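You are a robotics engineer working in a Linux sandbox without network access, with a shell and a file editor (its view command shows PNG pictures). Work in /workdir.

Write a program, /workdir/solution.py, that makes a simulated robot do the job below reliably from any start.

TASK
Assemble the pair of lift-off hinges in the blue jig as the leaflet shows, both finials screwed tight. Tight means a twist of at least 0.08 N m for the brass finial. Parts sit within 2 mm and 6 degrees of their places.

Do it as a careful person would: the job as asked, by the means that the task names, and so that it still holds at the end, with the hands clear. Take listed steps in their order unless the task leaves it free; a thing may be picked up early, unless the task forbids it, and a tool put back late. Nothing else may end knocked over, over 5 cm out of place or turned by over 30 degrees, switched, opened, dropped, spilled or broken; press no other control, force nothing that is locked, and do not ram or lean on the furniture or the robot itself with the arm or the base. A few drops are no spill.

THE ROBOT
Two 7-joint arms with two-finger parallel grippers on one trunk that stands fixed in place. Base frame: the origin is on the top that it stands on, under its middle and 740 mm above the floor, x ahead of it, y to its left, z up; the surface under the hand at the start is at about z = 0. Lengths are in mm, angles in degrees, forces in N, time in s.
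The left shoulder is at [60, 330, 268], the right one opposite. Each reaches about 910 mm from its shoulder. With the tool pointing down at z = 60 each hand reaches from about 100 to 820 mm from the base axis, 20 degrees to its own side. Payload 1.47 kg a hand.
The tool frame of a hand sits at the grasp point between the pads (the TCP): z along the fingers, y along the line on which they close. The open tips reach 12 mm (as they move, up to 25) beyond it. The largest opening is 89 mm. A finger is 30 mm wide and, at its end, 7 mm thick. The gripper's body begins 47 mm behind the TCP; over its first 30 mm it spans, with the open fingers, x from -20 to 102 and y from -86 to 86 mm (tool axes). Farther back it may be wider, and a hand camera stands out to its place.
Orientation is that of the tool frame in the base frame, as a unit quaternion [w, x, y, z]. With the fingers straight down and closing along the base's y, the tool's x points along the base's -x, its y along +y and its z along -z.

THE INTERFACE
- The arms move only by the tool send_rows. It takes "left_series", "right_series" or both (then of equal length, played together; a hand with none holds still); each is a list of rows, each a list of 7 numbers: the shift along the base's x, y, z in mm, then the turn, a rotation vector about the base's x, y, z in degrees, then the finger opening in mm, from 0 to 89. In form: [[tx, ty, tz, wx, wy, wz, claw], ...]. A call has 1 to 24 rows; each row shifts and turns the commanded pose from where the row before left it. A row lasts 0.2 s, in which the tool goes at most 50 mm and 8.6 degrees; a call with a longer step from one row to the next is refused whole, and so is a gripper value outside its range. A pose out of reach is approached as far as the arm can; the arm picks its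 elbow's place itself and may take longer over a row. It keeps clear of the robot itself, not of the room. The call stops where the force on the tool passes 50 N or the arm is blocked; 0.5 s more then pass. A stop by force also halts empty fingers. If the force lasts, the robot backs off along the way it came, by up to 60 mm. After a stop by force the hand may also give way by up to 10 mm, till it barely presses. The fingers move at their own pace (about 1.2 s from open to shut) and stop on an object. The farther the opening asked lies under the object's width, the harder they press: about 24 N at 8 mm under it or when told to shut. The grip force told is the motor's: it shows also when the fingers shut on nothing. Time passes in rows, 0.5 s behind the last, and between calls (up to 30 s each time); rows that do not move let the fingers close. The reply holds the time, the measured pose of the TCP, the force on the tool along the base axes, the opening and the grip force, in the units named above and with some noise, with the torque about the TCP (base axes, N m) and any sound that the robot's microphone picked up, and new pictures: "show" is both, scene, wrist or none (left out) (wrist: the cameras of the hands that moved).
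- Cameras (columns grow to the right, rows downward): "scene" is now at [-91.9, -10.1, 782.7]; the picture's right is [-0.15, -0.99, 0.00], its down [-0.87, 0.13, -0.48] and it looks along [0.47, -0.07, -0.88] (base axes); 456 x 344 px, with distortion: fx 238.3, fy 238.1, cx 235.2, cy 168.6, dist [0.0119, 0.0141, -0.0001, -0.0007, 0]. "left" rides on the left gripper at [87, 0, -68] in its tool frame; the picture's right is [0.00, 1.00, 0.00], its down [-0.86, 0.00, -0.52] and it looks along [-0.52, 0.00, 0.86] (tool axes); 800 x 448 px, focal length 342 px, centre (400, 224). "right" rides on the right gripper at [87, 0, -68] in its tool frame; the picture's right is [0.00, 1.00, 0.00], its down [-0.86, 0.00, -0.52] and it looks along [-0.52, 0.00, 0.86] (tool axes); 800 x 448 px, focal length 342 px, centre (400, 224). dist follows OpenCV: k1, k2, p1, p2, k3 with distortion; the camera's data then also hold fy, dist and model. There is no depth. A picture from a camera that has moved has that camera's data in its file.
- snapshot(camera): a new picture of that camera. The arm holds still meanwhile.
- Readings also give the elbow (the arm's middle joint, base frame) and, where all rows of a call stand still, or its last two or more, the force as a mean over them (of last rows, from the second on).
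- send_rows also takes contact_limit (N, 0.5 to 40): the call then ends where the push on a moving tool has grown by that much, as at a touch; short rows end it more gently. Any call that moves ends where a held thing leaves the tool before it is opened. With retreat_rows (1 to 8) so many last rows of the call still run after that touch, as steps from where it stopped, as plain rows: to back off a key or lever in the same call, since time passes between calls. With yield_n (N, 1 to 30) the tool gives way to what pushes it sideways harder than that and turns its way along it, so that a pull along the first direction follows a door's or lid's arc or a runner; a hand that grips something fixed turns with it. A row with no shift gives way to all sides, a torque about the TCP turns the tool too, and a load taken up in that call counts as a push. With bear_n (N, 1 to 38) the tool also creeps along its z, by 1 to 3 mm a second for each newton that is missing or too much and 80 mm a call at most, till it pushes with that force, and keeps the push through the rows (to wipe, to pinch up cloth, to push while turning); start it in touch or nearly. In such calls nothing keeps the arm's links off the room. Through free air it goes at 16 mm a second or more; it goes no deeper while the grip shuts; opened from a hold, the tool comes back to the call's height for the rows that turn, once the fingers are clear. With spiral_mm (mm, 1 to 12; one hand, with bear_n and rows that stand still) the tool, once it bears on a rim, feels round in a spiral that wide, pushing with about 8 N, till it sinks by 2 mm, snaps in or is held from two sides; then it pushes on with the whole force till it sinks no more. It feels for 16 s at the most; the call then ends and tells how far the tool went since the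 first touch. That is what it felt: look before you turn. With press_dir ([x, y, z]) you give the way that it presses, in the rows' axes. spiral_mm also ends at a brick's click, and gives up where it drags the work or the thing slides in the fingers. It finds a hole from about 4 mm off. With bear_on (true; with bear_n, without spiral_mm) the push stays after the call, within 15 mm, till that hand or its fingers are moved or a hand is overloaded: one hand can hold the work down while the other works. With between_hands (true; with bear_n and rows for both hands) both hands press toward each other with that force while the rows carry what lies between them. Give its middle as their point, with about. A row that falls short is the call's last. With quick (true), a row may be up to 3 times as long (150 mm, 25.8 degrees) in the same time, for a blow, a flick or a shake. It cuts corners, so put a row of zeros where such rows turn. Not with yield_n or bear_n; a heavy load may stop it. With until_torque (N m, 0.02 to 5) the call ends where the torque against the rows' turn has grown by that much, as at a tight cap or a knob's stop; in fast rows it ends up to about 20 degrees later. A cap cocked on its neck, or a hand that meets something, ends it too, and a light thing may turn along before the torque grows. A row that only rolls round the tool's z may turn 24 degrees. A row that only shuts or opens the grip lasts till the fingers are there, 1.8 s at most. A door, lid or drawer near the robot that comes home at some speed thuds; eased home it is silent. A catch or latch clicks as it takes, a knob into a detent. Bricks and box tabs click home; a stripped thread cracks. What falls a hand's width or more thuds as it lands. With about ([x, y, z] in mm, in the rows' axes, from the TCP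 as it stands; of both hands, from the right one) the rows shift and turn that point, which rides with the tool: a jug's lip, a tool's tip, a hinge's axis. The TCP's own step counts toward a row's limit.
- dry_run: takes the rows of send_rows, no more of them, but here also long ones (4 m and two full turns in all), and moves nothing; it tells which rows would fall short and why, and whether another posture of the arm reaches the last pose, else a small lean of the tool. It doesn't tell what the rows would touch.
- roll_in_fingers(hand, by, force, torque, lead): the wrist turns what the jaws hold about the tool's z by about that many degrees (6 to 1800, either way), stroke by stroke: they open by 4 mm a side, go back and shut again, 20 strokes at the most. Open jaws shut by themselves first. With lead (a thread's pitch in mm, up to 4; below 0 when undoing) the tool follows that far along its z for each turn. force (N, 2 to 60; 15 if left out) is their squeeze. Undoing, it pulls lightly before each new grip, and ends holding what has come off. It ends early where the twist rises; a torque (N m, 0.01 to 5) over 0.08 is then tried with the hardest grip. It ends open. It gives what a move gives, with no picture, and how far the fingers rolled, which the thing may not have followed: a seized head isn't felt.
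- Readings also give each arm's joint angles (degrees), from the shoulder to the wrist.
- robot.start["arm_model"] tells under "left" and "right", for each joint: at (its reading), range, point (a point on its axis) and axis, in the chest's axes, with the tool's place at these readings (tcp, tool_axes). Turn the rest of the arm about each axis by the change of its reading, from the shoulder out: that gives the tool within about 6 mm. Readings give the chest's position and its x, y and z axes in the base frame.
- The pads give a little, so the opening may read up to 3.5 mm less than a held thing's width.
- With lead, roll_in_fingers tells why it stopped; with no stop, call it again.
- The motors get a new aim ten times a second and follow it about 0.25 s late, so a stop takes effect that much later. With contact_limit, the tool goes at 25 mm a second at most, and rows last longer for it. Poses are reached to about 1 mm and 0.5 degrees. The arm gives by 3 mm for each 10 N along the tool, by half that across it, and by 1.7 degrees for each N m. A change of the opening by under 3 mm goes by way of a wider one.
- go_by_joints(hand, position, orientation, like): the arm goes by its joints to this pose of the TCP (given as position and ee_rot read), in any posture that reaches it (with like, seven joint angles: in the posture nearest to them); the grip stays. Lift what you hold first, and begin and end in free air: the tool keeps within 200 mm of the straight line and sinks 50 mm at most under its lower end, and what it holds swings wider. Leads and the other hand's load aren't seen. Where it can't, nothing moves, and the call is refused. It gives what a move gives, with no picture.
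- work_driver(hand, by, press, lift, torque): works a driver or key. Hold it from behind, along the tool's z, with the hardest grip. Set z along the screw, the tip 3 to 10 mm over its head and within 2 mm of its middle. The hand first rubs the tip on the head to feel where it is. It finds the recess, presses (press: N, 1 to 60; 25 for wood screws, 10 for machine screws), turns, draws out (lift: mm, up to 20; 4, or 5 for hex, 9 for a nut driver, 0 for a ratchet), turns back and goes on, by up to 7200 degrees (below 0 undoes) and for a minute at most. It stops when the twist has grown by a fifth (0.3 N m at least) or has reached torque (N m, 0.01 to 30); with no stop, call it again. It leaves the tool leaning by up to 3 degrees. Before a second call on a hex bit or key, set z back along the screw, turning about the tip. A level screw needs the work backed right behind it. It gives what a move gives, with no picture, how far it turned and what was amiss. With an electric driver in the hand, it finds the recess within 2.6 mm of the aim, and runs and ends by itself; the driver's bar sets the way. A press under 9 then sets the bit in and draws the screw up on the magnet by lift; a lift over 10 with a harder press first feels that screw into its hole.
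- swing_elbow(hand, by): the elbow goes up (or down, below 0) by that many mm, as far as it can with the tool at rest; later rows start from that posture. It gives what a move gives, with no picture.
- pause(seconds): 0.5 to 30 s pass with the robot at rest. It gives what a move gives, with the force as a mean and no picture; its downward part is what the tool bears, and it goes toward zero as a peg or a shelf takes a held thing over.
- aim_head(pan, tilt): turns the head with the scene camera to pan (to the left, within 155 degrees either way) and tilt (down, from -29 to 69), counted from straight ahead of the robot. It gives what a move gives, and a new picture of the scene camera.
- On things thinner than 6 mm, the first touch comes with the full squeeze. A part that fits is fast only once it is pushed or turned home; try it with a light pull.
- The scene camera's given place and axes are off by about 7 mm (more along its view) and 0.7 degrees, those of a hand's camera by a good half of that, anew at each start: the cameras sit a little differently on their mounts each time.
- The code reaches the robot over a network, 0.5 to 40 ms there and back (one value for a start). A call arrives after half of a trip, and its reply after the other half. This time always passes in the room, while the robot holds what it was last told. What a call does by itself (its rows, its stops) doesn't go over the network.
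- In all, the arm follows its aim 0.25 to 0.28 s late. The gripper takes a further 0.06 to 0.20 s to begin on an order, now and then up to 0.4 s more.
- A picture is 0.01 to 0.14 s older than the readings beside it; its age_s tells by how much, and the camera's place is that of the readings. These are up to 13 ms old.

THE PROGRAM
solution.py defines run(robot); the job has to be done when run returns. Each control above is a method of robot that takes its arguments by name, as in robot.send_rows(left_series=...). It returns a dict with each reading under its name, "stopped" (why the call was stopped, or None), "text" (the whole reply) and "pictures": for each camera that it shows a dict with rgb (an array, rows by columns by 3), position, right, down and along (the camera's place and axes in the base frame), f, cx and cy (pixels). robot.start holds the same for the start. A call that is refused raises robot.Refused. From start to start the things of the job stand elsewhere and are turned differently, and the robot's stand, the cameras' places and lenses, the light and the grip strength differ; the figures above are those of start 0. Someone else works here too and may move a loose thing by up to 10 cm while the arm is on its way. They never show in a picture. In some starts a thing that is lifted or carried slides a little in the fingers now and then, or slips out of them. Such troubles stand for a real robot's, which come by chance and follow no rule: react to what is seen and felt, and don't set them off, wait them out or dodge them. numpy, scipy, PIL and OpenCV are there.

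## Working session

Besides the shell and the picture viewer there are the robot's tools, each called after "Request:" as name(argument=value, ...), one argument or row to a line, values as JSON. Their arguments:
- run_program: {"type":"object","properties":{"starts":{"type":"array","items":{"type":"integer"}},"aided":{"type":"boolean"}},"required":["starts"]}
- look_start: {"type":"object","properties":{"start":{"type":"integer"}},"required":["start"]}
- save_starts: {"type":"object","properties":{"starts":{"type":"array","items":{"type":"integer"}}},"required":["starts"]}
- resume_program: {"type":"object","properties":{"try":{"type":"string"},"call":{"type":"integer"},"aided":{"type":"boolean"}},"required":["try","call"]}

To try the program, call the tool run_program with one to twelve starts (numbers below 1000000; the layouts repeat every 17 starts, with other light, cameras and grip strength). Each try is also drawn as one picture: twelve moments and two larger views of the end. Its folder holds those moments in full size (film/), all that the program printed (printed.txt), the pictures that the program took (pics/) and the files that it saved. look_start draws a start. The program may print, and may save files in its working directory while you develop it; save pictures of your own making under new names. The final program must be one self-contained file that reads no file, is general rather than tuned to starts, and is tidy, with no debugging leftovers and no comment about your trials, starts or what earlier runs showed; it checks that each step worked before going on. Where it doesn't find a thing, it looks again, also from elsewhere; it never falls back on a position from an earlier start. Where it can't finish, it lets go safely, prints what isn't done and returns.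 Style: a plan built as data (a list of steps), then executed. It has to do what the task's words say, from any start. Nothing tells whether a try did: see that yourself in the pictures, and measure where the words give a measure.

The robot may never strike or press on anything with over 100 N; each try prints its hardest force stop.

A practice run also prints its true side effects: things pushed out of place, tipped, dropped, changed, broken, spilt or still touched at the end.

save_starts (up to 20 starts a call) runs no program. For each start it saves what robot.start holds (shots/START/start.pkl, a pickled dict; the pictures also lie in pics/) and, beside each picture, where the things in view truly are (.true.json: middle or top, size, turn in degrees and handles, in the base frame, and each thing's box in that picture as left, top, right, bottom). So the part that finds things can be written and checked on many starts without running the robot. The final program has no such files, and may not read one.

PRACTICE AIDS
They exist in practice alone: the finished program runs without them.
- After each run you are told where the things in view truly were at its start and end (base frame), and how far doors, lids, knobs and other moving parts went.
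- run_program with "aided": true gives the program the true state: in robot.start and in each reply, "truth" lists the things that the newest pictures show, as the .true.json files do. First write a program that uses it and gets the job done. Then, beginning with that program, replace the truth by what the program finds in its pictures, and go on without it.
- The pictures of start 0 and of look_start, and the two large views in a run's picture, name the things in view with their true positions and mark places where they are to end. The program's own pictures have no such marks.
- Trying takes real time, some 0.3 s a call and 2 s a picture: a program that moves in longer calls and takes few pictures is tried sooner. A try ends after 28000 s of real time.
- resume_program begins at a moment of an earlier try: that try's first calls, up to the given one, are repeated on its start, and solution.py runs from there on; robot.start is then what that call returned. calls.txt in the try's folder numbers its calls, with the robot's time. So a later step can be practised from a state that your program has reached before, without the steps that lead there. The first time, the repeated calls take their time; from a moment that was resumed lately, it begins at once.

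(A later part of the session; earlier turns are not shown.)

Request:
run_program(
  starts=[0],
)

```text
start 0: the program ran to its end; ended at 102 s after 69 calls; force stops 0; side effects: none; picture: runs/016_start0/film.png
truly, at the start (base frame, mm): frame leaf middle [350.0, 169.0, 58.0], turned 90.0 degrees; steel pivot pin middle [245.0, 125.0, 46.0], turned -90.0 degrees; door leaf middle [271.0, 269.0, 7.0], turned 69.0 degrees; frame leaf middle [350.0, -309.0, 58.0], turned -90.0 degrees; steel pivot pin middle [245.0, -265.0, 46.0], turned -90.0 degrees; door leaf middle [373.0, -471.0, 5.0], turned -67.0 degrees; brass finial middle [408.0, 295.0, 13.0], turned -129.0 degrees; brass finial middle [446.0, -269.0, 13.0], turned 63.0 degrees; leaflet middle [590.0, -154.0, 133.0], turned -95.0 degrees
truly, at the end (base frame, mm): frame leaf middle [350.0, 169.0, 58.0], turned 90.0 degrees; steel pivot pin middle [245.0, 125.0, 46.0], turned -90.0 degrees; door leaf middle [271.0, 269.0, 7.0], turned 69.0 degrees; frame leaf middle [350.0, -309.0, 58.0], turned -90.0 degrees; steel pivot pin middle [245.0, -265.0, 46.0], turned -90.0 degrees; brass bearing ring middle [247.0, -303.0, 27.0], turned -104.0 degrees; door leaf middle [373.0, -471.0, 5.0], turned -67.0 degrees; brass finial middle [408.0, 295.0, 13.0], turned -129.0 degrees; brass finial middle [446.0, -269.0, 13.0], turned 63.0 degrees; leaflet middle [590.0, -154.0, 133.0], turned -95.0 degrees; grooved roller middle [310.0, 460.0, 9.0], turned -90.0 degrees; grooved roller middle [242.0, 495.0, 9.0], turned -90.0 degrees; black bridge plate middle [400.0, 520.0, 21.0], turned -90.0 degrees; grooved roller middle [310.0, 530.0, 9.0], turned -90.0 degrees; grooved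 roller middle [242.0, 565.0, 9.0], turned -90.0 degrees; grooved roller middle [310.0, 600.0, 9.0], turned -90.0 degrees
  0.3 -0.4] [-0.2 -0.  -0. ] [  62. -395.  560.] 31.0
z4/1 [0.1 0.3 0.5] [-0.2 -0.  -0. ] [  61. -394.  558.] 31.8
z4/1 [-0.6  0.6  0.3] [-0.2 -0.  -0. ] [  64. -392.  558.] 32.5
z4/8 [ 0.6  1.7 -0.5] [-0.2 -0.  -0. ] [  64. -392.  558.] 34.6
z4/8 [ 0.7  1.  -0. ] [-0.2 -0.  -0. ] [  62. -394.  558.] 36.7
z4/8 [0.7 0.4 0.7] [-0.2 -0.  -0. ] [  62. -400.  558.] 38.9
z4/8 [-0.   0.7  0.2] [-0.2 -0.  -0. ] [  58. -401.  556.] 41.0
z4/8 [0.5 0.8 0.4] [-0.2 -0.  -0. ] [  57. -403.  556.] 43.1
z4/8 [1.5 0.6 0.5] [-0.2 -0.  -0. ] [  59. -403.  558.] 45.2
fast [-0.9  1.5  1.1] [-0.2 -0.1 -0. ] [  34. -425.  550.] 46.8
  z20/4 [0.1 1.6 0.2] [-0.2 -0.  -0. ] [  41. -419.  551.] 48.1
  z10/10 [ 0.3  0.1 -0.2] [-0.2 -0.  -0. ] [  44. -415.  552.] 50.6
  z10/10 [-0.2  0.8  0. ] [-0.2 -0.  -0. ] [  46. -408.  552.] 53.1
  z3/3 [ 0.   0.8 -0.6] [-0.2 -0.  -0. ] [  48. -408.  556.] 54.2
fast [-0.2  1.2  0.4] [ 0.2 -0.3 -0.2] [ -93. -529.  430.] 55.6
  z20/4 [0.  0.9 0.5] [-0.2 -0.  -0. ] [ -92. -525.  436.] 56.9
  z10/10 [0.3 0.7 0.4] [-0.2 -0.  -0. ] [ -92. -524.  433.] 59.4
  z10/10 [0.6 1.  0.7] [-0.2 -0.  -0. ] [ -92. -520.  437.] 61.9
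  z3/3 [0.6 1.1 0.5] [-0.2 -0.  -0. ] [ -93. -521.  440.] 63.1
fast [ 2.   0.  -0.6] [-0.1  0.2 -0. ] [ -37. -488.  500.] 64.4
  z20/4 [0.3 0.6 0.9] [-0.2 -0.  -0. ] [ -32. -489.  505.] 65.7
  z10/10 [0.6 1.  0.1] [-0.2 -0.  -0. ] [ -28. -487.  501.] 68.2
  z10/10 [ 0.3 -0.2  0.9] [-0.2 -0.  -0. ] [ -28. -486.  510.] 70.8
  z3/3 [ 0.3 -0.1  1.3] [-0.2 -0.  -0. ] [ -27. -484.  508.] 71.9
fast [ 2.4 -1.2  0.8] [-0.2 -0.  -0. ] [  57. -405.  556.] 74.3
  z20/4 [0.8 0.9 0.9] [-0.2 -0.  -0. ] [  61. -402.  561.] 76.4
  z10/10 [0.8 0.7 1.2] [-0.2 -0.  -0. ] [  64. -393.  559.] 79.0
  z10/10 [0.8 0.8 1.2] [-0.2 -0.  -0. ] [  67. -389.  559.] 81.5
  z3/3 [0.9 1.9 1.2] [-0.2 -0.  -0. ] [  64. -386.  561.] 82.6
fast [1.6 0.  1.7] [-0.   0.2 -0. ] [  30. -449.  538.] 84.9
  z20/4 [0.8 0.5 1.2] [-0.2 -0.  -0. ] [  33. -445.  541.] 86.2
  z10/10 [0.4 0.3 1.5] [-0.2 -0.  -0. ] [  40. -442.  544.] 88.8
  z10/10 [0.8 1.2 1.5] [-0.2 -0.  -0. ] [  47. -439.  543.] 91.3
  z3/3 [0.3 0.9 1.4] [-0.2 -0.  -0. ] [  47. -439.  543.] 92.4
fast [-0.2  2.   0.2] [-0.2 -0.1 -0. ] [  44. -427.  548.] 94.5
  z20/4 [0.1 1.5 0.8] [-0.2 -0.  -0. ] [  46. -423.  552.] 95.9
  z10/10 [-0.2  1.4  1.2] [-0.2 -0.  -0. ] [  47. -421.  552.] 98.4
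  z10/10 [0.  1.5 1.6] [-0.2 -0.  -0. ] [  53. -416.  552.] 100.9
  z3/3 [-0.3  0.5  1.4] [-0.2 -0.  -0. ] [  53. -416.  552.] 102.0
```

```bash
cd /workdir; cat runs/016_start0/printed.txt | cut -c1-120
```

```text
fast [ 1.2  0.2 -0.9] [-0.2  0.1 -0.2] [  54. -404.  557.] 5.9
tiny [0.4 0.6 0.1] [-0.2 -0.  -0. ] [  51. -404.  558.] 6.6
tiny [0.5 0.6 0.2] [-0.2 -0.  -0. ] [  51. -404.  558.] 7.3
tiny [0.5 0.6 0.2] [-0.2 -0.  -0. ] [  51. -404.  558.] 8.0
tiny [0.5 0.6 0.2] [-0.2 -0.  -0. ] [  51. -404.  558.] 8.8
tiny [0.5 0.6 0.2] [-0.2 -0.  -0. ] [  51. -404.  558.] 9.5
tiny [0.5 0.6 0.3] [-0.2 -0.  -0. ] [  51. -404.  558.] 10.2
tiny8 [0.5 0.6 0.3] [-0.2 -0.  -0. ] [  51. -404.  558.] 12.3
tiny8 [0.5 0.6 0.4] [-0.2 -0.  -0. ] [  51. -404.  558.] 14.5
tiny8 [0.5 0.6 0.5] [-0.2 -0.  -0. ] [  51. -404.  558.] 16.6
x.3 [0.2 0.6 0.5] [-0.2 -0.  -0. ] [  51. -404.  558.] 17.3
x.3 [1.1 1.6 0.5] [-0.2 -0.  -0. ] [  55. -406.  556.] 18.0
x.3 [0.7 1.7 0.5] [-0.2 -0.  -0. ] [  55. -406.  556.] 18.8
x.3 [0.4 1.7 0.5] [-0.2 -0.  -0. ] [  55. -406.  556.] 19.5
x.3 [0.1 1.7 0.5] [-0.2 -0.  -0. ] [  55. -406.  556.] 20.2
x.3 [0.9 1.5 0.4] [-0.2 -0.  -0. ] [  56. -402.  559.] 20.9
x.3 [0.3 0.2 0.7] [-0.2 -0.  -0. ] [  56. -402.  559.] 21.6
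x.3 [-0.   0.3  0.8] [-0.2 -0.  -0. ] [  56. -402.  559.] 22.4
y.6 [0.4 0.9 0.5] [-0.2 -0.  -0. ] [  56. -402.  559.] 23.1
y.6 [0.5 1.1 0.4] [-0.2 -0.  -0. ] [  56. -404.  557.] 23.8
y.6 [0.6 0.4 0.4] [-0.2 -0.  -0. ] [  56. -404.  557.] 24.5
y.6 [ 0.6  0.9 -0.6] [-0.2 -0.  -0. ] [  58. -401.  556.] 25.3
y.6 [0.8 1.3 0.4] [-0.2 -0.  -0. ] [  58. -401.  556.] 26.0
y.6 [0.7 0.7 0.3] [-0.2 -0.  -0. ] [  58. -401.  556.] 26.7
y.6 [0.9 1.1 0.5] [-0.2 -0.  -0. ] [  61. -402.  557.] 27.4
y.6 [1.  0.4 0.5] [-0.2 -0.  -0. ] [  61. -402.  557.] 28.1
z4/1 [ 0.4  0.7 -0. ] [-0.2 -0.  -0. ] [  57. -398.  556.] 28.9
z4/1 [-0.1  0.7 -0.5] [-0.2 -0.  -0. ] [  60. -396.  556.] 29.6
z4/1 [ 0.2 -0.  -0.5] [-0.2 -0.  -0. ] [  64. -398.  558.] 30.3
z4/1 [ 0.2  0.3 -0.4] [-0.2 -0.  -0. ] [  62. -395.  560.] 31.0
z4/1 [0.1 0.3 0.5] [-0.2 -0.  -0. ] [  61. -394.  558.] 31.8
z4/1 [-0.6  0.6  0.3] [-0.2 -0.  -0. ] [  64. -392.  558.] 32.5
z4/8 [ 0.6  1.7 -0.5] [-0.2 -0.  -0. ] [  64. -392.  558.] 34.6
z4/8 [ 0.7  1.  -0. ] [-0.2 -0.  -0. ] [  62. -394.  558.] 36.7
z4/8 [0.7 0.4 0.7] [-0.2 -0.  -0. ] [  62. -400.  558.] 38.9
z4/8 [-0.   0.7  0.2] [-0.2 -0.  -0. ] [  58. -401.  556.] 41.0
z4/8 [0.5 0.8 0.4] [-0.2 -0.  -0. ] [  57. -403.  556.] 43.1
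z4/8 [1.5 0.6 0.5] [-0.2 -0.  -0. ] [  59. -403.  558.] 45.2
fast [-0.9  1.5  1.1] [-0.2 -0.1 -0. ] [  34. -425.  550.] 46.8
  z20/4 [0.1 1.6 0.2] [-0.2 -0.  -0. ] [  41. -419.  551.] 48.1
  z10/10 [ 0.3  0.1 -0.2] [-0.2 -0.  -0. ] [  44. -415.  552.] 50.6
  z10/10 [-0.2  0.8  0. ] [-0.2 -0.  -0. ] [  46. -408.  552.] 53.1
  z3/3 [ 0.   0.8 -0.6] [-0.2 -0.  -0. ] [  48. -408.  556.] 54.2
fast [-0.2  1.2  0.4] [ 0.2 -0.3 -0.2] [ -93. -529.  430.] 55.6
  z20/4 [0.  0.9 0.5] [-0.2 -0.  -0. ] [ -92. -525.  436.] 56.9
  z10/10 [0.3 0.7 0.4] [-0.2 -0.  -0. ] [ -92. -524.  433.] 59.4
  z10/10 [0.6 1.  0.7] [-0.2 -0.  -0. ] [ -92. -520.  437.] 61.9
  z3/3 [0.6 1.1 0.5] [-0.2 -0.  -0. ] [ -93. -521.  440.] 63.1
fast [ 2.   0.  -0.6] [-0.1  0.2 -0. ] [ -37. -488.  500.] 64.4
  z20/4 [0.3 0.6 0.9] [-0.2 -0.  -0. ] [ -32. -489.  505.] 65.7
  z10/10 [0.6 1.  0.1] [-0.2 -0.  -0. ] [ -28. -487.  501.] 68.2
  z10/10 [ 0.3 -0.2  0.9] [-0.2 -0.  -0. ] [ -28. -486.  510.] 70.8
  z3/3 [ 0.3 -0.1  1.3] [-0.2 -0.  -0. ] [ -27. -484.  508.] 71.9
fast [ 2.4 -1.2  0.8] [-0.2 -0.  -0. ] [  57. -405.  556.] 74.3
  z20/4 [0.8 0.9 0.9] [-0.2 -0.  -0. ] [  61. -402.  561.] 76.4
  z10/10 [0.8 0.7 1.2] [-0.2 -0.  -0. ] [  64. -393.  559.] 79.0
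  z10/10 [0.8 0.8 1.2] [-0.2 -0.  -0. ] [  67. -389.  559.] 81.5
  z3/3 [0.9 1.9 1.2] [-0.2 -0.  -0. ] [  64. -386.  561.] 82.6
fast [1.6 0.  1.7] [-0.   0.2 -0. ] [  30. -449.  538.] 84.9
  z20/4 [0.8 0.5 1.2] [-0.2 -0.  -0. ] [  33. -445.  541.] 86.2
  z10/10 [0.4 0.3 1.5] [-0.2 -0.  -0. ] [  40. -442.  544.] 88.8
  z10/10 [0.8 1.2 1.5] [-0.2 -0.  -0. ] [  47. -439.  543.] 91.3
  z3/3 [0.3 0.9 1.4] [-0.2 -0.  -0. ] [  47. -439.  543.] 92.4
fast [-0.2  2.   0.2] [-0.2 -0.1 -0. ] [  44. -427.  548.] 94.5
  z20/4 [0.1 1.5 0.8] [-0.2 -0.  -0. ] [  46. -423.  552.] 95.9
  z10/10 [-0.2  1.4  1.2] [-0.2 -0.  -0. ] [  47. -421.  552.] 98.4
  z10/10 [0.  1.5 1.6] [-0.2 -0.  -0. ] [  53. -416.  552.] 100.9
  z3/3 [-0.3  0.5  1.4] [-0.2 -0.  -0. ] [  53. -416.  552.] 102.0
```

```bash
cd /workdir; ls; ls src dev runs | head -120; cat src/10_geometry.py src/20_shapes.py
```

```text
dev
pics
runs
shots
solution.py
src
start0
dev:
arm0.py
base.py
cal1.py
common.py
d1.py
d2.py
dims.py
e1.py
e10.py
e11.py
e12.py
e13.py
e2.py
e3.py
e4.py
e5.py
e6.py
e7.py
e8.py
e9.py
mk.sh
rect.py
sfm.py
trace.py
zoom.py

runs:
002_start1
003_start0
004_start0
006_start0
007_start0
008_start0
009_start0
010_start0
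011_start0
012_start0
013_start0
013_start15
013_start9
014_start0
015_start0
016_start0

src:
10_geometry.py
20_shapes.py
30_vision.py
50_arm.py
import itertools
import math

import cv2
import numpy as np
from scipy.spatial.transform import Rotation

X, Y, Z = np.eye(3)
HANDS = ("left", "right")


# ---------------------------------------------------------------- geometry

def vec(*values):
    return np.array(values, float)


def unit(v):
    v = np.asarray(v, float)
    return v / np.maximum(np.linalg.norm(v, axis=-1, keepdims=True), 1e-9)


def norm(v):
    return float(np.linalg.norm(v))


def turn(axis, degrees):
    return Rotation.from_rotvec(unit(axis) * math.radians(degrees)).as_matrix()


def from_rotvec(degrees):
    return Rotation.from_rotvec(np.radians(degrees)).as_matrix()


def to_rotvec(R):
    return np.degrees(Rotation.from_matrix(R).as_rotvec())


def angle_between(a, b):
    return math.degrees(math.acos(np.clip(unit(a) @ unit(b), -1, 1)))


def axes_from(z, x):
    """The right-handed axes with this z, and with x as near to the given one as can be."""
    z = unit(z)
    y = np.cross(z, x)
    if norm(y) < 1e-6:
        y = np.cross(z, np.roll(z, 1) + vec(0.1, 0.2, 0.3))
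    y = unit(y)
    return np.column_stack([np.cross(y, z), y, z])


class Pose:
    """A rigid placement: axes R and origin p."""

    def __init__(self, R=None, p=(0, 0, 0)):
        self.R = np.eye(3) if R is None else np.array(R, float)
        self.p = np.array(p, float)

    def __matmul__(self, other):
        return Pose(self.R @ other.R, self.R @ other.p + self.p)

    def inv(self):
        return Pose(self.R.T, -self.R.T @ self.p)

    def at(self, points):
        return np.asarray(points, float) @ self.R.T + self.p

    def local(self, points):
        return (np.asarray(points, float) - self.p) @ self.R

    def shifted(self, by):
        return Pose(self.R, self.p + by)

    def nudged(self, step):
        """Moved by three lengths and three angles in its own axes."""
        return self @ Pose(from_rotvec(step[3:]), step[:3])

    def step_to(self, other):
        between = self.inv() @ other
        return np.r_[between.p, to_rotvec(between.R)]

    def toward(self, other, share):
        spin = to_rotvec(other.R @ self.R.T)
        return Pose(from_rotvec(spin * share) @ self.R, self.p + (other.p - self.p) * share)


class Shape:
    """A rigid thing: the edges that pictures show of it, and the solids that it is made of."""

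    def __init__(self):
        self.lines, self.circles, self.rods, self.domes, self.boxes = [], [], [], [], []

    def loop(self, *corners):
        self.lines += [(vec(*a), vec(*b)) for a, b in zip(corners, corners[1:] + corners[:1])]

    def box(self, a, b, edges="all"):
        lo, hi = np.minimum(a, b).astype(float), np.maximum(a, b).astype(float)
        self.boxes.append((lo, hi))
        ring = [(lo[0], lo[1]), (hi[0], lo[1]), (hi[0], hi[1]), (lo[0], hi[1])]
        if edges:
            self.loop(*[(x, y, hi[2]) for x, y in ring])
        if edges == "all":
            self.loop(*[(x, y, lo[2]) for x, y in ring])
            self.lines += [(vec(x, y, lo[2]), vec(x, y, hi[2])) for x, y in ring]

    def circle(self, centre, radius, axis=Z):
        self.circles.append((vec(*centre), radius, axes_from(axis, X)))

    def rod(self, z0, z1, radius, rims):
        """A cylinder round the shape's z axis; rims are the circles at both ends, as (radius, depth)."""
        sunk = max(depth for _, depth in rims)
        self.rods.append((z0 + sunk, z1 - sunk, radius))
        for rim, depth in rims:
            self.circle((0, 0, z0 + depth), rim)
            self.circle((0, 0, z1 - depth), rim)

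    def outline(self, eye, spacing):
        """Points and tangents on all edges and silhouettes, as seen from eye (own axes)."""
        lines = list(self.lines)
        reach = max(norm(eye[:2]), 1e-6)
        for z0, z1, radius in self.rods:
            spread = math.acos(min(radius / reach, 1.0))
            for side in (-spread, spread):
                a = math.atan2(eye[1], eye[0]) + side
                foot = vec(radius * math.cos(a), radius * math.sin(a), 0)
                lines.append((foot + z0 * Z, foot + z1 * Z))
        circles = list(self.circles)
        for z, radius in self.domes:
            sight = eye - z * Z
            near = radius / norm(sight)
            circles.append((z * Z + sight * near ** 2, radius * math.sqrt(1 - near ** 2), axes_from(sight, X)))
        points, tangents = [], []
        for a, b in lines:
            count = max(1, int(norm(b - a) / spacing + 0.37))
            points.append(a + np.outer((np.arange(count) + 0.5) / count, b - a))
            tangents.append(np.tile(unit(b - a), (count, 1)))
        for centre, radius, axes in circles:
            count = max(8, int(2 * math.pi * radius / spacing + 0.37))
            a = np.arange(count) * 2 * math.pi / count
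            points.append(centre + radius * np.c_[np.cos(a), np.sin(a)] @ axes[:, :2].T)
            tangents.append(np.c_[-np.sin(a), np.cos(a)] @ axes[:, :2].T)
        return np.vstack(points), np.vstack(tangents)

    def hides(self, points, eye, swell=-0.2):
        """Which points lie behind one of the solids, grown by swell, as seen from eye (own axes)."""
        sight = eye - points
        sight = np.where(np.abs(sight) < 1e-9, 1e-9, sight)
        hidden = np.zeros(len(points), bool)

        def slab(lo, hi, columns):
            a = (lo - swell - points[:, columns]) / sight[:, columns]
            b = (hi + swell - points[:, columns]) / sight[:, columns]
            return np.minimum(a, b).max(axis=1), np.maximum(a, b).min(axis=1)

        def round_span(offset, direction, radius):
            aa = (direction ** 2).sum(axis=1)
            middle = -(offset * direction).sum(axis=1) / aa
            half = np.sqrt(np.maximum(middle ** 2 - ((offset ** 2).sum(axis=1) - (radius + swell) ** 2) / aa, 0))
            return middle - half, middle + half

        spans = [slab(lo, hi, slice(0, 3)) for lo, hi in self.boxes]
        for z0, z1, radius in self.rods:
            (a, b), (c, d) = slab(z0, z1, slice(2, 3)), round_span(points[:, :2], sight[:, :2], radius)
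            spans.append((np.maximum(a, c), np.minimum(b, d)))
        spans += [round_span(points - z * Z, sight, radius) for z, radius in self.domes]
        for enter, leave in spans:
            hidden |= np.maximum(enter, 0) < np.minimum(leave, 1) - 1e-9
        return hidden

    def distance(self, points):
        """The signed distance of points (own axes) from the solids."""
        def boxed(q):
            return np.linalg.norm(np.maximum(q, 0), axis=-1) + np.minimum(q.max(axis=-1), 0)

        gaps = [boxed(np.maximum(lo - points, points - hi)) for lo, hi in self.boxes]
        radial, height = np.hypot(points[..., 0], points[..., 1]), points[..., 2]
        gaps += [boxed(np.stack([radial - r, np.maximum(z0 - height, height - z1)], -1)) for z0, z1, r in self.rods]
        gaps += [np.hypot(radial, height - z) - r for z, r in self.domes]
        return np.min(gaps, axis=0)


# ---------------------------------------------------------------- the things of the job (mm)
# The jig's axes: x across it, y along it to the left. A part's z is its axis as assembled,
# from its lower end; a leaf's x points from the knuckle to the plate.

JIG_TOP, BLOCK_TOP, STATION = 10.0, 24.0, 66.0
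KNUCKLE, LEAF_HEIGHT, RING_HEIGHT, PIN_LENGTH = 47.0, 100.0, 6.0, 76.0


def slotted_blocks(shape, side, floor, top, walls, slots, pockets):
    for spans, gap in ((slots, 4.2), (pockets, 10.2)):
        for (y0, y1), half in itertools.product(spans, (1, -1)):
            shape.box((half * gap, side * y0, floor), (half * 17, side * y1, top), "top")
    for y0, y1 in walls:
        shape.box((-17, side * y0, floor), (17, side * y1, top), "top")


def jig_shape():
    shape = Shape()
    shape.box((-36, -149.9, 0.8), (36, 149.9, 9.3))
    for side in (1, -1):
        slotted_blocks(shape, side, 9, 28, [(18.3, 23.8), (118.2, 123.6)], [(25.5, 55.8), (76.2, 116.5)], [(57.5, 74.5)])
        for x in (-26, 26):
            shape.box((x - 6, side * 134, 9), (x + 6, side * 146, 16), None)
    return shape


def rack_shape(side):
    shape = Shape()
    shape.box((-27.8, -87.7, 0.8), (27.8, 87.7, 7.6))
    slotted_blocks(shape, side, 7, 36.5, [(-77.4, -71.9), (-9.9, -4.4), (18.4, 23.9), (75.8, 81.4)],
                   [(-51.7, -11.5), (25.6, 55.8)], [(-70.1, -53.3), (57.4, 74.2)])
    return shape


def block_shape(side):
    shape = Shape()
    shape.box((-20.1, -70.1, 0.8), (20.1, 70.1, BLOCK_TOP))
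    shape.circle((0, side * 45, BLOCK_TOP), 4)
    return shape


def leaf_shape(knuckle_from, width, hole_columns):
    shape = Shape()
    shape.rod(knuckle_from, knuckle_from + KNUCKLE, 8, [(8, 0.5), (7.5, 0), (5.3, 0), (4.2, 1.1)])
    shape.box((8.2, -1.5, 0), (width, 1.5, LEAF_HEIGHT))
    outer, inner = hole_columns
    for (x, z), y in itertools.product(((outer, 12), (inner, 37), (inner, 63), (outer, 88)), (1.5, -1.5)):
        shape.circle((x, y, z), 2, Y)
    return shape


def pin_shape():
    shape = Shape()
    shape.rod(0, PIN_LENGTH, 3.9, [(3.9, 0.9), (3, 0)])
    return shape


def ring_shape():
    shape = Shape()
    shape.rod(0, RING_HEIGHT, 7.9, [(7.9, 0.1), (4.5, 0)])
    return shape


def finial_shape():
    shape = Shape()
    shape.rod(0, 5, 3.3, [(3, 0)])
    shape.rod(5, 19, 8.3, [(8.3, 0.8)])
    shape.domes.append((19, 7.5))
    return shape


SHAPES = {"frame leaf": leaf_shape(0, 50, (38, 29)), "door leaf": leaf_shape(53, 40, (30, 22)),
          "pin": pin_shape(), "ring": ring_shape(), "finial": finial_shape()}


def tip_reach(opening):
    """How far the finger tips stand beyond the TCP: the fingers swing on 55 mm links."""
    return math.sqrt(55 ** 2 - ((min(opening, 89) - 18) / 2) ** 2) - 30


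def hand_shape(opening):
    """Fingers, links, body, camera and wrist, in the tool's axes."""
    shape, tip, half = Shape(), tip_reach(opening), opening / 2
    for s in (1, -1):
        shape.box((-16, s * half, tip - 40), (16, s * (half + 7), tip), None)
        shape.box((-10, s * half, tip - 40), (10, s * (half + 13), tip - 14), None)
        shape.box((-17, s * (half + 2), tip - 54), (17, s * (half + 20), tip - 36), None)
        shape.box((-17, s * (half + 8), -75), (17, s * (half + 35), tip - 50), None)
    shape.box((-20, -50, -80), (20, 50, -47), None)
    shape.box((-40, -62, -150), (40, 62, -77), None)
    return shape
```

```bash
cd /workdir; cat src/30_vision.py src/50_arm.py; cat dev/mk.sh dev/trace.py dev/e12.py
```

```text
# ---------------------------------------------------------------- pictures, and fitting shapes to them

MOUNT = Pose(turn(Z, 90) @ turn(X, -31.14), (86.69, 0, -67.91))   # a hand camera's design place on the tool


class Calibration:
    """What a camera's given pose is off by: on its mount, and as a shift against the arm's own readings."""

    def __init__(self):
        self.mount = np.zeros(6)
        self.shift = np.zeros(3)


class View:
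    """One picture with its camera."""

    def __init__(self, picture, calibration, opening=None):
        self.rgb = np.asarray(picture["rgb"])
        axes = np.column_stack([picture["right"], picture["down"], picture["along"]])
        self.given = Pose(Rotation.from_matrix(axes).as_matrix(), picture["position"])
        self.focal = vec(picture["f"], picture.get("fy", picture["f"]))
        self.centre = vec(picture["cx"], picture["cy"]) - 0.5
        self.size = vec(*self.rgb.shape[1::-1])
        self.calibration = calibration
        self.opening = opening
        self._features = None

    @property
    def camera(self):
        return self.given.nudged(self.calibration.mount).shifted(self.calibration.shift)

    @property
    def tool(self):
        """Where the hand that bears the camera stood."""
        return (self.given @ MOUNT.inv()).shifted(self.calibration.shift)

    @property
    def features(self):
        """Brightness and two colour differences, in which edges are sought."""
        if self._features is None:
            tone = (self.rgb.astype(np.float32) / 255 + 0.01) ** 0.6
            red, green, blue = tone[..., 0], tone[..., 1], tone[..., 2]
            self._features = np.dstack([cv2.GaussianBlur(tone.mean(axis=2), (0, 0), 0.6),
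                                        cv2.GaussianBlur(red - blue, (0, 0), 1.0) * 0.6,
                                        cv2.GaussianBlur(green - (red + blue) / 2, (0, 0), 1.0) * 0.6])
        return self._features

    def project(self, points):
        q = self.camera.local(points)
        return q[..., :2] / np.maximum(q[..., 2:], 1.0) * self.focal + self.centre

    def rays(self, pixels):
        flat = (np.asarray(pixels, float) - self.centre) / self.focal
        return unit(np.concatenate([flat, np.ones(flat.shape[:-1] + (1,))], -1) @ self.camera.R.T)

    def on_level(self, pixels, z):
        """Where the rays through these pixels meet the height z."""
        rays, eye = self.rays(pixels), self.camera.p
        return eye + rays * ((z - eye[2]) / np.minimum(rays[..., 2:], -0.05))

    def sees(self, points, others=(), margin=6):
        """Which points are in the picture, and hidden neither by the fingers nor by the other bodies."""
        camera, pixels = self.camera, self.project(points)
        seen = (camera.local(points)[:, 2] > 25) & np.all((pixels > margin) & (pixels < self.size - margin), axis=1)
        screens = [(body.shape, body.pose, -0.2) for body in others]
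        if self.opening is not None:
            screens.append((hand_shape(self.opening), self.tool, -0.3))
        for shape, pose, swell in screens:
            if seen.any():
                seen[seen] = ~shape.hides(pose.local(points[seen]), pose.local(camera.p), swell)
        return seen

    def find_edges(self, pixels, normals, reach):
        """For each pixel, the offset along its normal to the likeliest edge, and that edge's contrast."""
        steps = np.arange(-reach - 1, reach + 1.01, 0.5)
        profile = 0
        for aside in (-1.5, 0, 1.5):
            start = pixels + aside * normals[:, ::-1] * (-1, 1)
            at = (start[:, None] + steps[None, :, None] * normals[:, None]).astype(np.float32)
            profile = profile + cv2.remap(self.features, at[..., 0], at[..., 1], cv2.INTER_CUBIC,
                                          borderMode=cv2.BORDER_REPLICATE) / 3
        slope, steps = np.linalg.norm(profile[:, 2:] - profile[:, :-2], axis=2), steps[1:-1]
        inner = slope[:, 1:-1]
        peaks = (inner > slope[:, :-2]) & (inner >= slope[:, 2:])
        merit = peaks * np.sqrt(inner) * np.exp(-0.5 * (steps[1:-1] / (0.6 * reach)) ** 2)
        best, row = merit.argmax(axis=1) + 1, np.arange(len(pixels))
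        before, peak, after = slope[row, best - 1], slope[row, best], slope[row, best + 1]
        found = merit.max(axis=1) > 0
        offset = steps[best] + 0.25 * (before - after) / np.minimum(before - 2 * peak + after, -1e-9)
        return offset * found, peak * found


class Body:
    """A shape at a place. slack: how far a fit may move it, as three lengths and three angles in its own axes."""

    def __init__(self, kind, shape, pose, slack=(20, 20, 20, 20, 20, 20)):
        self.kind, self.shape, self.pose, self.slack = kind, shape, pose, vec(*slack)
        self.support = 0.0       # the share of its visible outline that the last fit found edges for
        self.spread = None       # the covariance of its pose after that fit

    def placed(self, pose, slack=None):
        return Body(self.kind, self.shape, pose, self.slack if slack is None else slack)


def match_edges(body, view, others, reach, spacing):
    """Outline points of the body, the picture edges near them, and how the two draw apart as a point moves."""
    camera = view.camera
    points, tangents = body.shape.outline(body.pose.local(camera.p), spacing)
    points, tangents = body.pose.at(points), tangents @ body.pose.R.T
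    seen = view.sees(points, [body, *others])
    points, tangents = points[seen], tangents[seen]
    pixels = view.project(points)
    along = view.project(points + 0.1 * tangents) - pixels
    across_view = np.linalg.norm(along, axis=1) * camera.local(points)[:, 2] > 0.02 * view.focal[0]
    if across_view.sum() < 4:
        return None
    points, pixels, normals = points[across_view], pixels[across_view], unit(along[across_view])[:, ::-1] * (1, -1)
    offset, contrast = view.find_edges(pixels, normals, reach)
    q = camera.local(points)
    gain = np.c_[normals, -(normals * q[:, :2]).sum(axis=1) / q[:, 2]] * view.focal[0] / q[:, 2:]
    return points, gain @ camera.R.T, offset, contrast


def fit(bodies, views, reaches=(6, 4, 2, 2), others=(), calibrations=(), spacing=2.0):
    """Moves the bodies, and corrects the given calibrations, till outlines lie on the pictures' edges."""
    size = 6 * len(bodies) + 6 * len(calibrations)
    slack = np.concatenate([body.slack for body in bodies] + [(3, 3, 3, 0.5, 0.5, 0.5)] * len(calibrations))
    stiffness, starts, degree = 1 / slack ** 2, [body.pose for body in bodies], math.pi / 180
    for reach in reaches:
        rows, offsets, contrasts, owners = [np.zeros((0, size))], [[]], [[]], [[]]
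        for view, (i, body) in itertools.product(views, enumerate(bodies)):
            match = match_edges(body, view, [b for b in (*bodies, *others) if b is not body], reach, spacing)
            if match is None:
                continue
            points, gain, offset, contrast = match
            row = np.zeros((len(points), size))
            row[:, 6 * i:6 * i + 6] = np.c_[gain @ body.pose.R, np.cross(points - body.pose.p, gain) @ body.pose.R * degree]
            if view.calibration in calibrations:
                at, camera = 6 * (len(bodies) + calibrations.index(view.calibration)), view.camera
                row[:, at:at + 6] = -np.c_[gain @ camera.R, np.cross(points - camera.p, gain) @ camera.R * degree]
            for pile, item in ((rows, row), (offsets, offset), (contrasts, contrast), (owners, np.full(len(row), i))):
                pile.append(item)
        rows, offset, contrast, owner = np.vstack(rows), *map(np.concatenate, (offsets, contrasts, owners))
        moved = np.concatenate([start.step_to(body.pose) for start, body in zip(starts, bodies)]
                               + [calibration.mount for calibration in calibrations])
        trust, step = (contrast / (contrast + 0.024)) ** 2 * (contrast > 0.006), np.zeros(size)
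        for softness in np.geomspace(0.6 * reach, 0.2 * reach, 8):
            weight = trust / (1 + ((offset - rows @ step) / softness) ** 2)
            normal = rows.T @ (rows * weight[:, None]) + np.diag(stiffness)
            step = np.linalg.solve(normal, rows.T @ (weight * offset) - stiffness * moved)
        for i, body in enumerate(bodies):
            body.pose = body.pose.nudged(step[6 * i:6 * i + 6])
        for i, calibration in enumerate(calibrations, len(bodies)):
            calibration.mount = calibration.mount + step[6 * i:6 * i + 6]
    hit = np.clip(contrast / 0.02 - 0.25, 0, 1) * np.exp(-0.5 * ((offset - rows @ step) / 0.8) ** 2)
    spread = np.linalg.inv(normal)
    for i, body in enumerate(bodies):
        body.support = hit[owner == i].sum() / max((owner == i).sum(), 12)
        body.spread = spread[6 * i:6 * i + 6, 6 * i:6 * i + 6]


# ---------------------------------------------------------------- one arm

DOWN = np.diag([-1.0, 1, -1])
SHOULDER = vec(60, 330, 268)


class Trouble(Exception):
    """Something did not go as planned."""


def attitude(yaw, lean=0.0):
    """Tool axes with the fingers down, turned by yaw, and leaning so that they point to the camera's side."""
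    return turn(Z, yaw) @ turn(Y, lean) @ DOWN


def swing_and_twist(R):
    """Tool axes as a rotation vector that tips the fingers from the vertical, and a yaw."""
    swing = unit(np.cross(-Z, R[:, 2])) * angle_between(-Z, R[:, 2])
    level = from_rotvec(-swing) @ R @ DOWN
    return swing, math.degrees(math.atan2(level[1, 0], level[0, 0]))


class Arm:
    def __init__(self, robot, name):
        self.robot, self.name, self.side = robot, name, 1 if name == "left" else -1
        self.calibration, self.camera_gaps = Calibration(), []
        self.load, self.hold = None, None      # the body in the fingers, and its pose in the tool's axes
        self.read(robot.start)
        self.aim, self.claw = self.pose, min(self.opening, 89.0)

    def read(self, reply):
        w, x, y, z = reply[self.name + "_ee_rot"]
        self.pose = Pose(Rotation.from_quat([x, y, z, w]).as_matrix(), reply[self.name + "_position"])
        self.opening, self.joints = reply[self.name + "_width"], reply[self.name + "_joint angles"]
        self.elbow, self.stopped = vec(*reply[self.name + "_elbow"]), reply["stopped"]
        if self.load:
            self.load.pose = self.pose @ self.hold

    def bearing(self, pose):
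        """How far the wrist stands to the inner side, seen from the shoulder."""
        wrist = pose.at((0, 0, -270)) * (1, self.side, 1) - SHOULDER
        return math.degrees(math.atan2(-wrist[1], wrist[0]))

    def sweep(self, path, step=40.0, spin=8.0, other_way=False):
        """The poses, one for each row, along a path. Wide turns go the way that the last joint has room for."""
        poses, roll = [self.aim], self.joints[6]
        for goal in path:
            start = poses[-1]
            (swing, yaw), (end_swing, end_yaw) = swing_and_twist(start.R), swing_and_twist(goal.R)
            roll += 0.6 * (self.bearing(goal) - self.bearing(start))
            twist = (end_yaw - yaw + 180) % 360 - 180
            if abs(twist) > 25:
                ways = sorted((twist, twist - math.copysign(360, twist)), key=lambda way: abs(roll + self.side * way))
                twist = ways[other_way]
            roll += self.side * twist
            count = max(1, math.ceil(norm(goal.p - start.p) / step), math.ceil(math.hypot(norm(end_swing - swing), twist) / spin))
            for share in np.arange(1, count + 1) / count:
                R = from_rotvec(swing + (end_swing - swing) * share) @ attitude(yaw + twist * share)
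                poses.append(Pose(R, start.p + (goal.p - start.p) * share))
        return poses[1:]

    def rows(self, poses):
        return [[*map(float, b.p - a.p), *map(float, to_rotvec(b.R @ a.R.T)), float(self.claw)]
                for a, b in zip([self.aim, *poses], poses)]

    def can_follow(self, poses):
        corners = poses[::-math.ceil(len(poses) / 24)][::-1]
        try:
            return "every row is in reach" in self.robot.dry_run(**{self.name + "_series": self.rows(corners)})["text"]
        except self.robot.Refused:
            return False

    def follow(self, poses, **options):
        """Sends the rows. Tells whether all of them ran."""
        for first in range(0, len(poses), 24):
            batch = poses[first:first + 24]
            self.read(self.robot.send_rows(**{self.name + "_series": self.rows(batch)}, **options))
            self.aim = self.pose if self.stopped or "bear_n" in options else batch[-1]
            if self.load and self.opening < 1.2:
                raise Trouble(f"the {self.load.kind} has slipped out of the {self.name} hand")
            if self.stopped:
                return False
        return True

    def move(self, *path, step=40.0):
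        if not self.follow(self.sweep(path, step)):
            raise Trouble(self.stopped)

    def feel(self, goal, force, step=3.0):
        """Goes slowly toward goal. Tells whether a touch ended the way."""
        return not self.follow(self.sweep([goal], step, 2.0), contact_limit=force)

    def creep(self, goal, force=6.0, step=5.0):
        """A slow move through free air, after which the aim is corrected by what the arm really did."""
        if self.feel(goal, force, step):
            raise Trouble(f"the {self.name} hand met something on its way")
        self.aim = self.aim.toward(self.pose, 0.7)

    def grip(self, opening):
        self.claw = opening
        self.follow([self.aim])

    def look(self):
        view = View(self.robot.snapshot(camera=self.name)["pictures"][self.name], self.calibration, self.opening)
        self.camera_gaps.append(self.pose.p - (view.given @ MOUNT.inv()).p)
        self.calibration.shift = np.mean(self.camera_gaps, axis=0)
        return view
cd /workdir; cat src/[1-5]*.py dev/trace.py dev/$1.py > solution.py; cat src/[1-5]*.py > /tmp/lib0.py

# ---- development tracing (not part of the final program)
import pickle, time
np.set_printoptions(suppress=True, precision=2, linewidth=200)
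LOG=[]
_follow=Arm.follow
def follow(s,poses,**k):
    try: return _follow(s,poses,**k)
    finally:
        r=s.last; e=s.pose.p-poses[-1].p; sw,tw=swing_and_twist(s.pose.R)
        print(f"   {s.name[0]} t{r['time']} n{len(poses)} p{np.round(s.pose.p,1)} y{tw*s.side%360:.0f} l{norm(sw):.0f} e{np.round(e,1)} F{r[s.name+'_wrist_force']} w{s.opening} j7 {s.joints[6]:.0f} el{s.elbow[2]:.0f}",k or '',(s.stopped or '')[:150],{a:b for a,b in r.items() if not a.startswith(('left','right','chest','head','time','text','pictures','truth','stopped'))} or '')
Arm.follow=follow
_read=Arm.read
def read(s,r): s.last=r; _read(s,r)
Arm.read=read
_View=View.__init__
def vinit(s,picture,calibration,opening=None):
    _View(s,picture,calibration,opening); s.index=len(LOG)
    LOG.append(dict(pic=picture,cal=calibration,opening=opening))
View.__init__=vinit
def savelog(**extra):
    pickle.dump(dict(views=[dict(pic=e['pic'],opening=e['opening'],mount=e['cal'].mount,shift=e['cal'].shift,cam=id(e['cal'])) for e in LOG],**extra),open('log.pkl','wb'))
def show(n,P): print(n,P.p.round(2).tolist(),P.R.round(3).tolist())
def brief(r): return ' | '.join(l for l in r['text'].splitlines() if not l.startswith(('left_','chest','head','right_joint','right_elbow','right joints','left joints')))
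def truth(robot,names=None):
    r=robot.snapshot(camera='scene')
    for t in r.get('truth',[]):
        if names is None or any(n in t['name'] for n in names): print('   T',t['name'],t['centre'],t['yaw'],t['tilt'],t['foot_top_z'])
def run(robot):
    L,R=Arm(robot,'left'),Arm(robot,'right')
    L.calibration.mount=vec(-1.96,-1.56,2.28,-0.61,0.17,0.31); L.camera_gaps=[vec(-.2,-.1,-.5)]*9
    R.calibration.mount=vec(1.71,-0.05,0.39,-0.17,0.05,-0.14); R.camera_gaps=[vec(0,.7,.45)]*9
    J=Pose(None,(330,-70.5,0)); jig=Body('jig',jig_shape(),J)
    L.claw=0; R.claw=34
    R.move(Pose(attitude(-90),(380,-330,250)))
    held=Pose(axes_from(vec(0.009,0.005,-1),vec(-1,0.004,-0.009)),(26.2,-0.3,96.5))
    goal=J@Pose(turn(Z,90),(0,-66,10))
    T=goal@held.inv()
    L.move(Pose(attitude(135),(320,0,300)),T.shifted(vec(0,3,110)))
    L.creep(T.shifted(vec(0,3,75)))
    v=L.look()
    fr=Body('frame',SHAPES['frame leaf'],J@Pose(turn(Z,-90),(0,-66,10)),(1,1,.01,1,1,2))
    pin=Body('pin',SHAPES['pin'],J@Pose(None,(0,-66,22)),(1,1,.01,1,1,.01))
    ring=Body('ring',SHAPES['ring'],J@Pose(None,(0,-66,57)),(1,1,.01,1,1,.01))
    D=Body('door',SHAPES['door leaf'],v.tool@held,(2,.5,2,.5,2,.5))
    fit([D,pin,ring,fr],[v],(4,2,2),others=[jig],spacing=1.0); held=v.tool.inv()@D.pose; show('held',held); show('pin',pin.pose); print(D.support,pin.support,ring.support,fr.support, np.sqrt(np.diag(D.spread)))
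    T=goal@held.inv()
    L.creep(T.shifted(vec(0,3,42))); L.creep(T.shifted(vec(0,0,40)));  L.creep(T.shifted(vec(0,0,37.5)))
    L.feel(T.shifted(vec(0,0,-5)),12)
    if L.pose.p[2]>T.p[2]+3: print('not seated'); return
    L.grip(20); L.move(L.aim.shifted(60*Z)); L.look(); L.move(Pose(attitude(90),(330,250,280)))
    O=attitude(-90); g=vec(446.1,-269.5,25+9)
    R.move(Pose(O,g+vec(0,0,50))); R.creep(Pose(O,g+22*Z)); R.creep(Pose(O,g)); R.grip(0); hold=R.pose.inv()@Pose(None,(446.1,-269.5,0)); show('hold',hold); R.move(R.aim.shifted(150*Z))
    T=Pose(attitude(-90),J.at((0,-66,110+34))+hold.p[0]*-Y)
    R.move(T.shifted(vec(0,0,30))); R.creep(T.shifted(12*Z)); R.creep(T.shifted(3*Z))
    R.feel(T.shifted(-8*Z),5,1)
    R.look(); truth(robot,['finial','door'])
    for i in range(5):
        r=robot.roll_in_fingers(hand='right',by=360,lead=1.25,torque=0.12); R.read(r); print(brief(r)); truth(robot,['finial'])
        if r['stopped']: break
    R.look()
    savelog()
```

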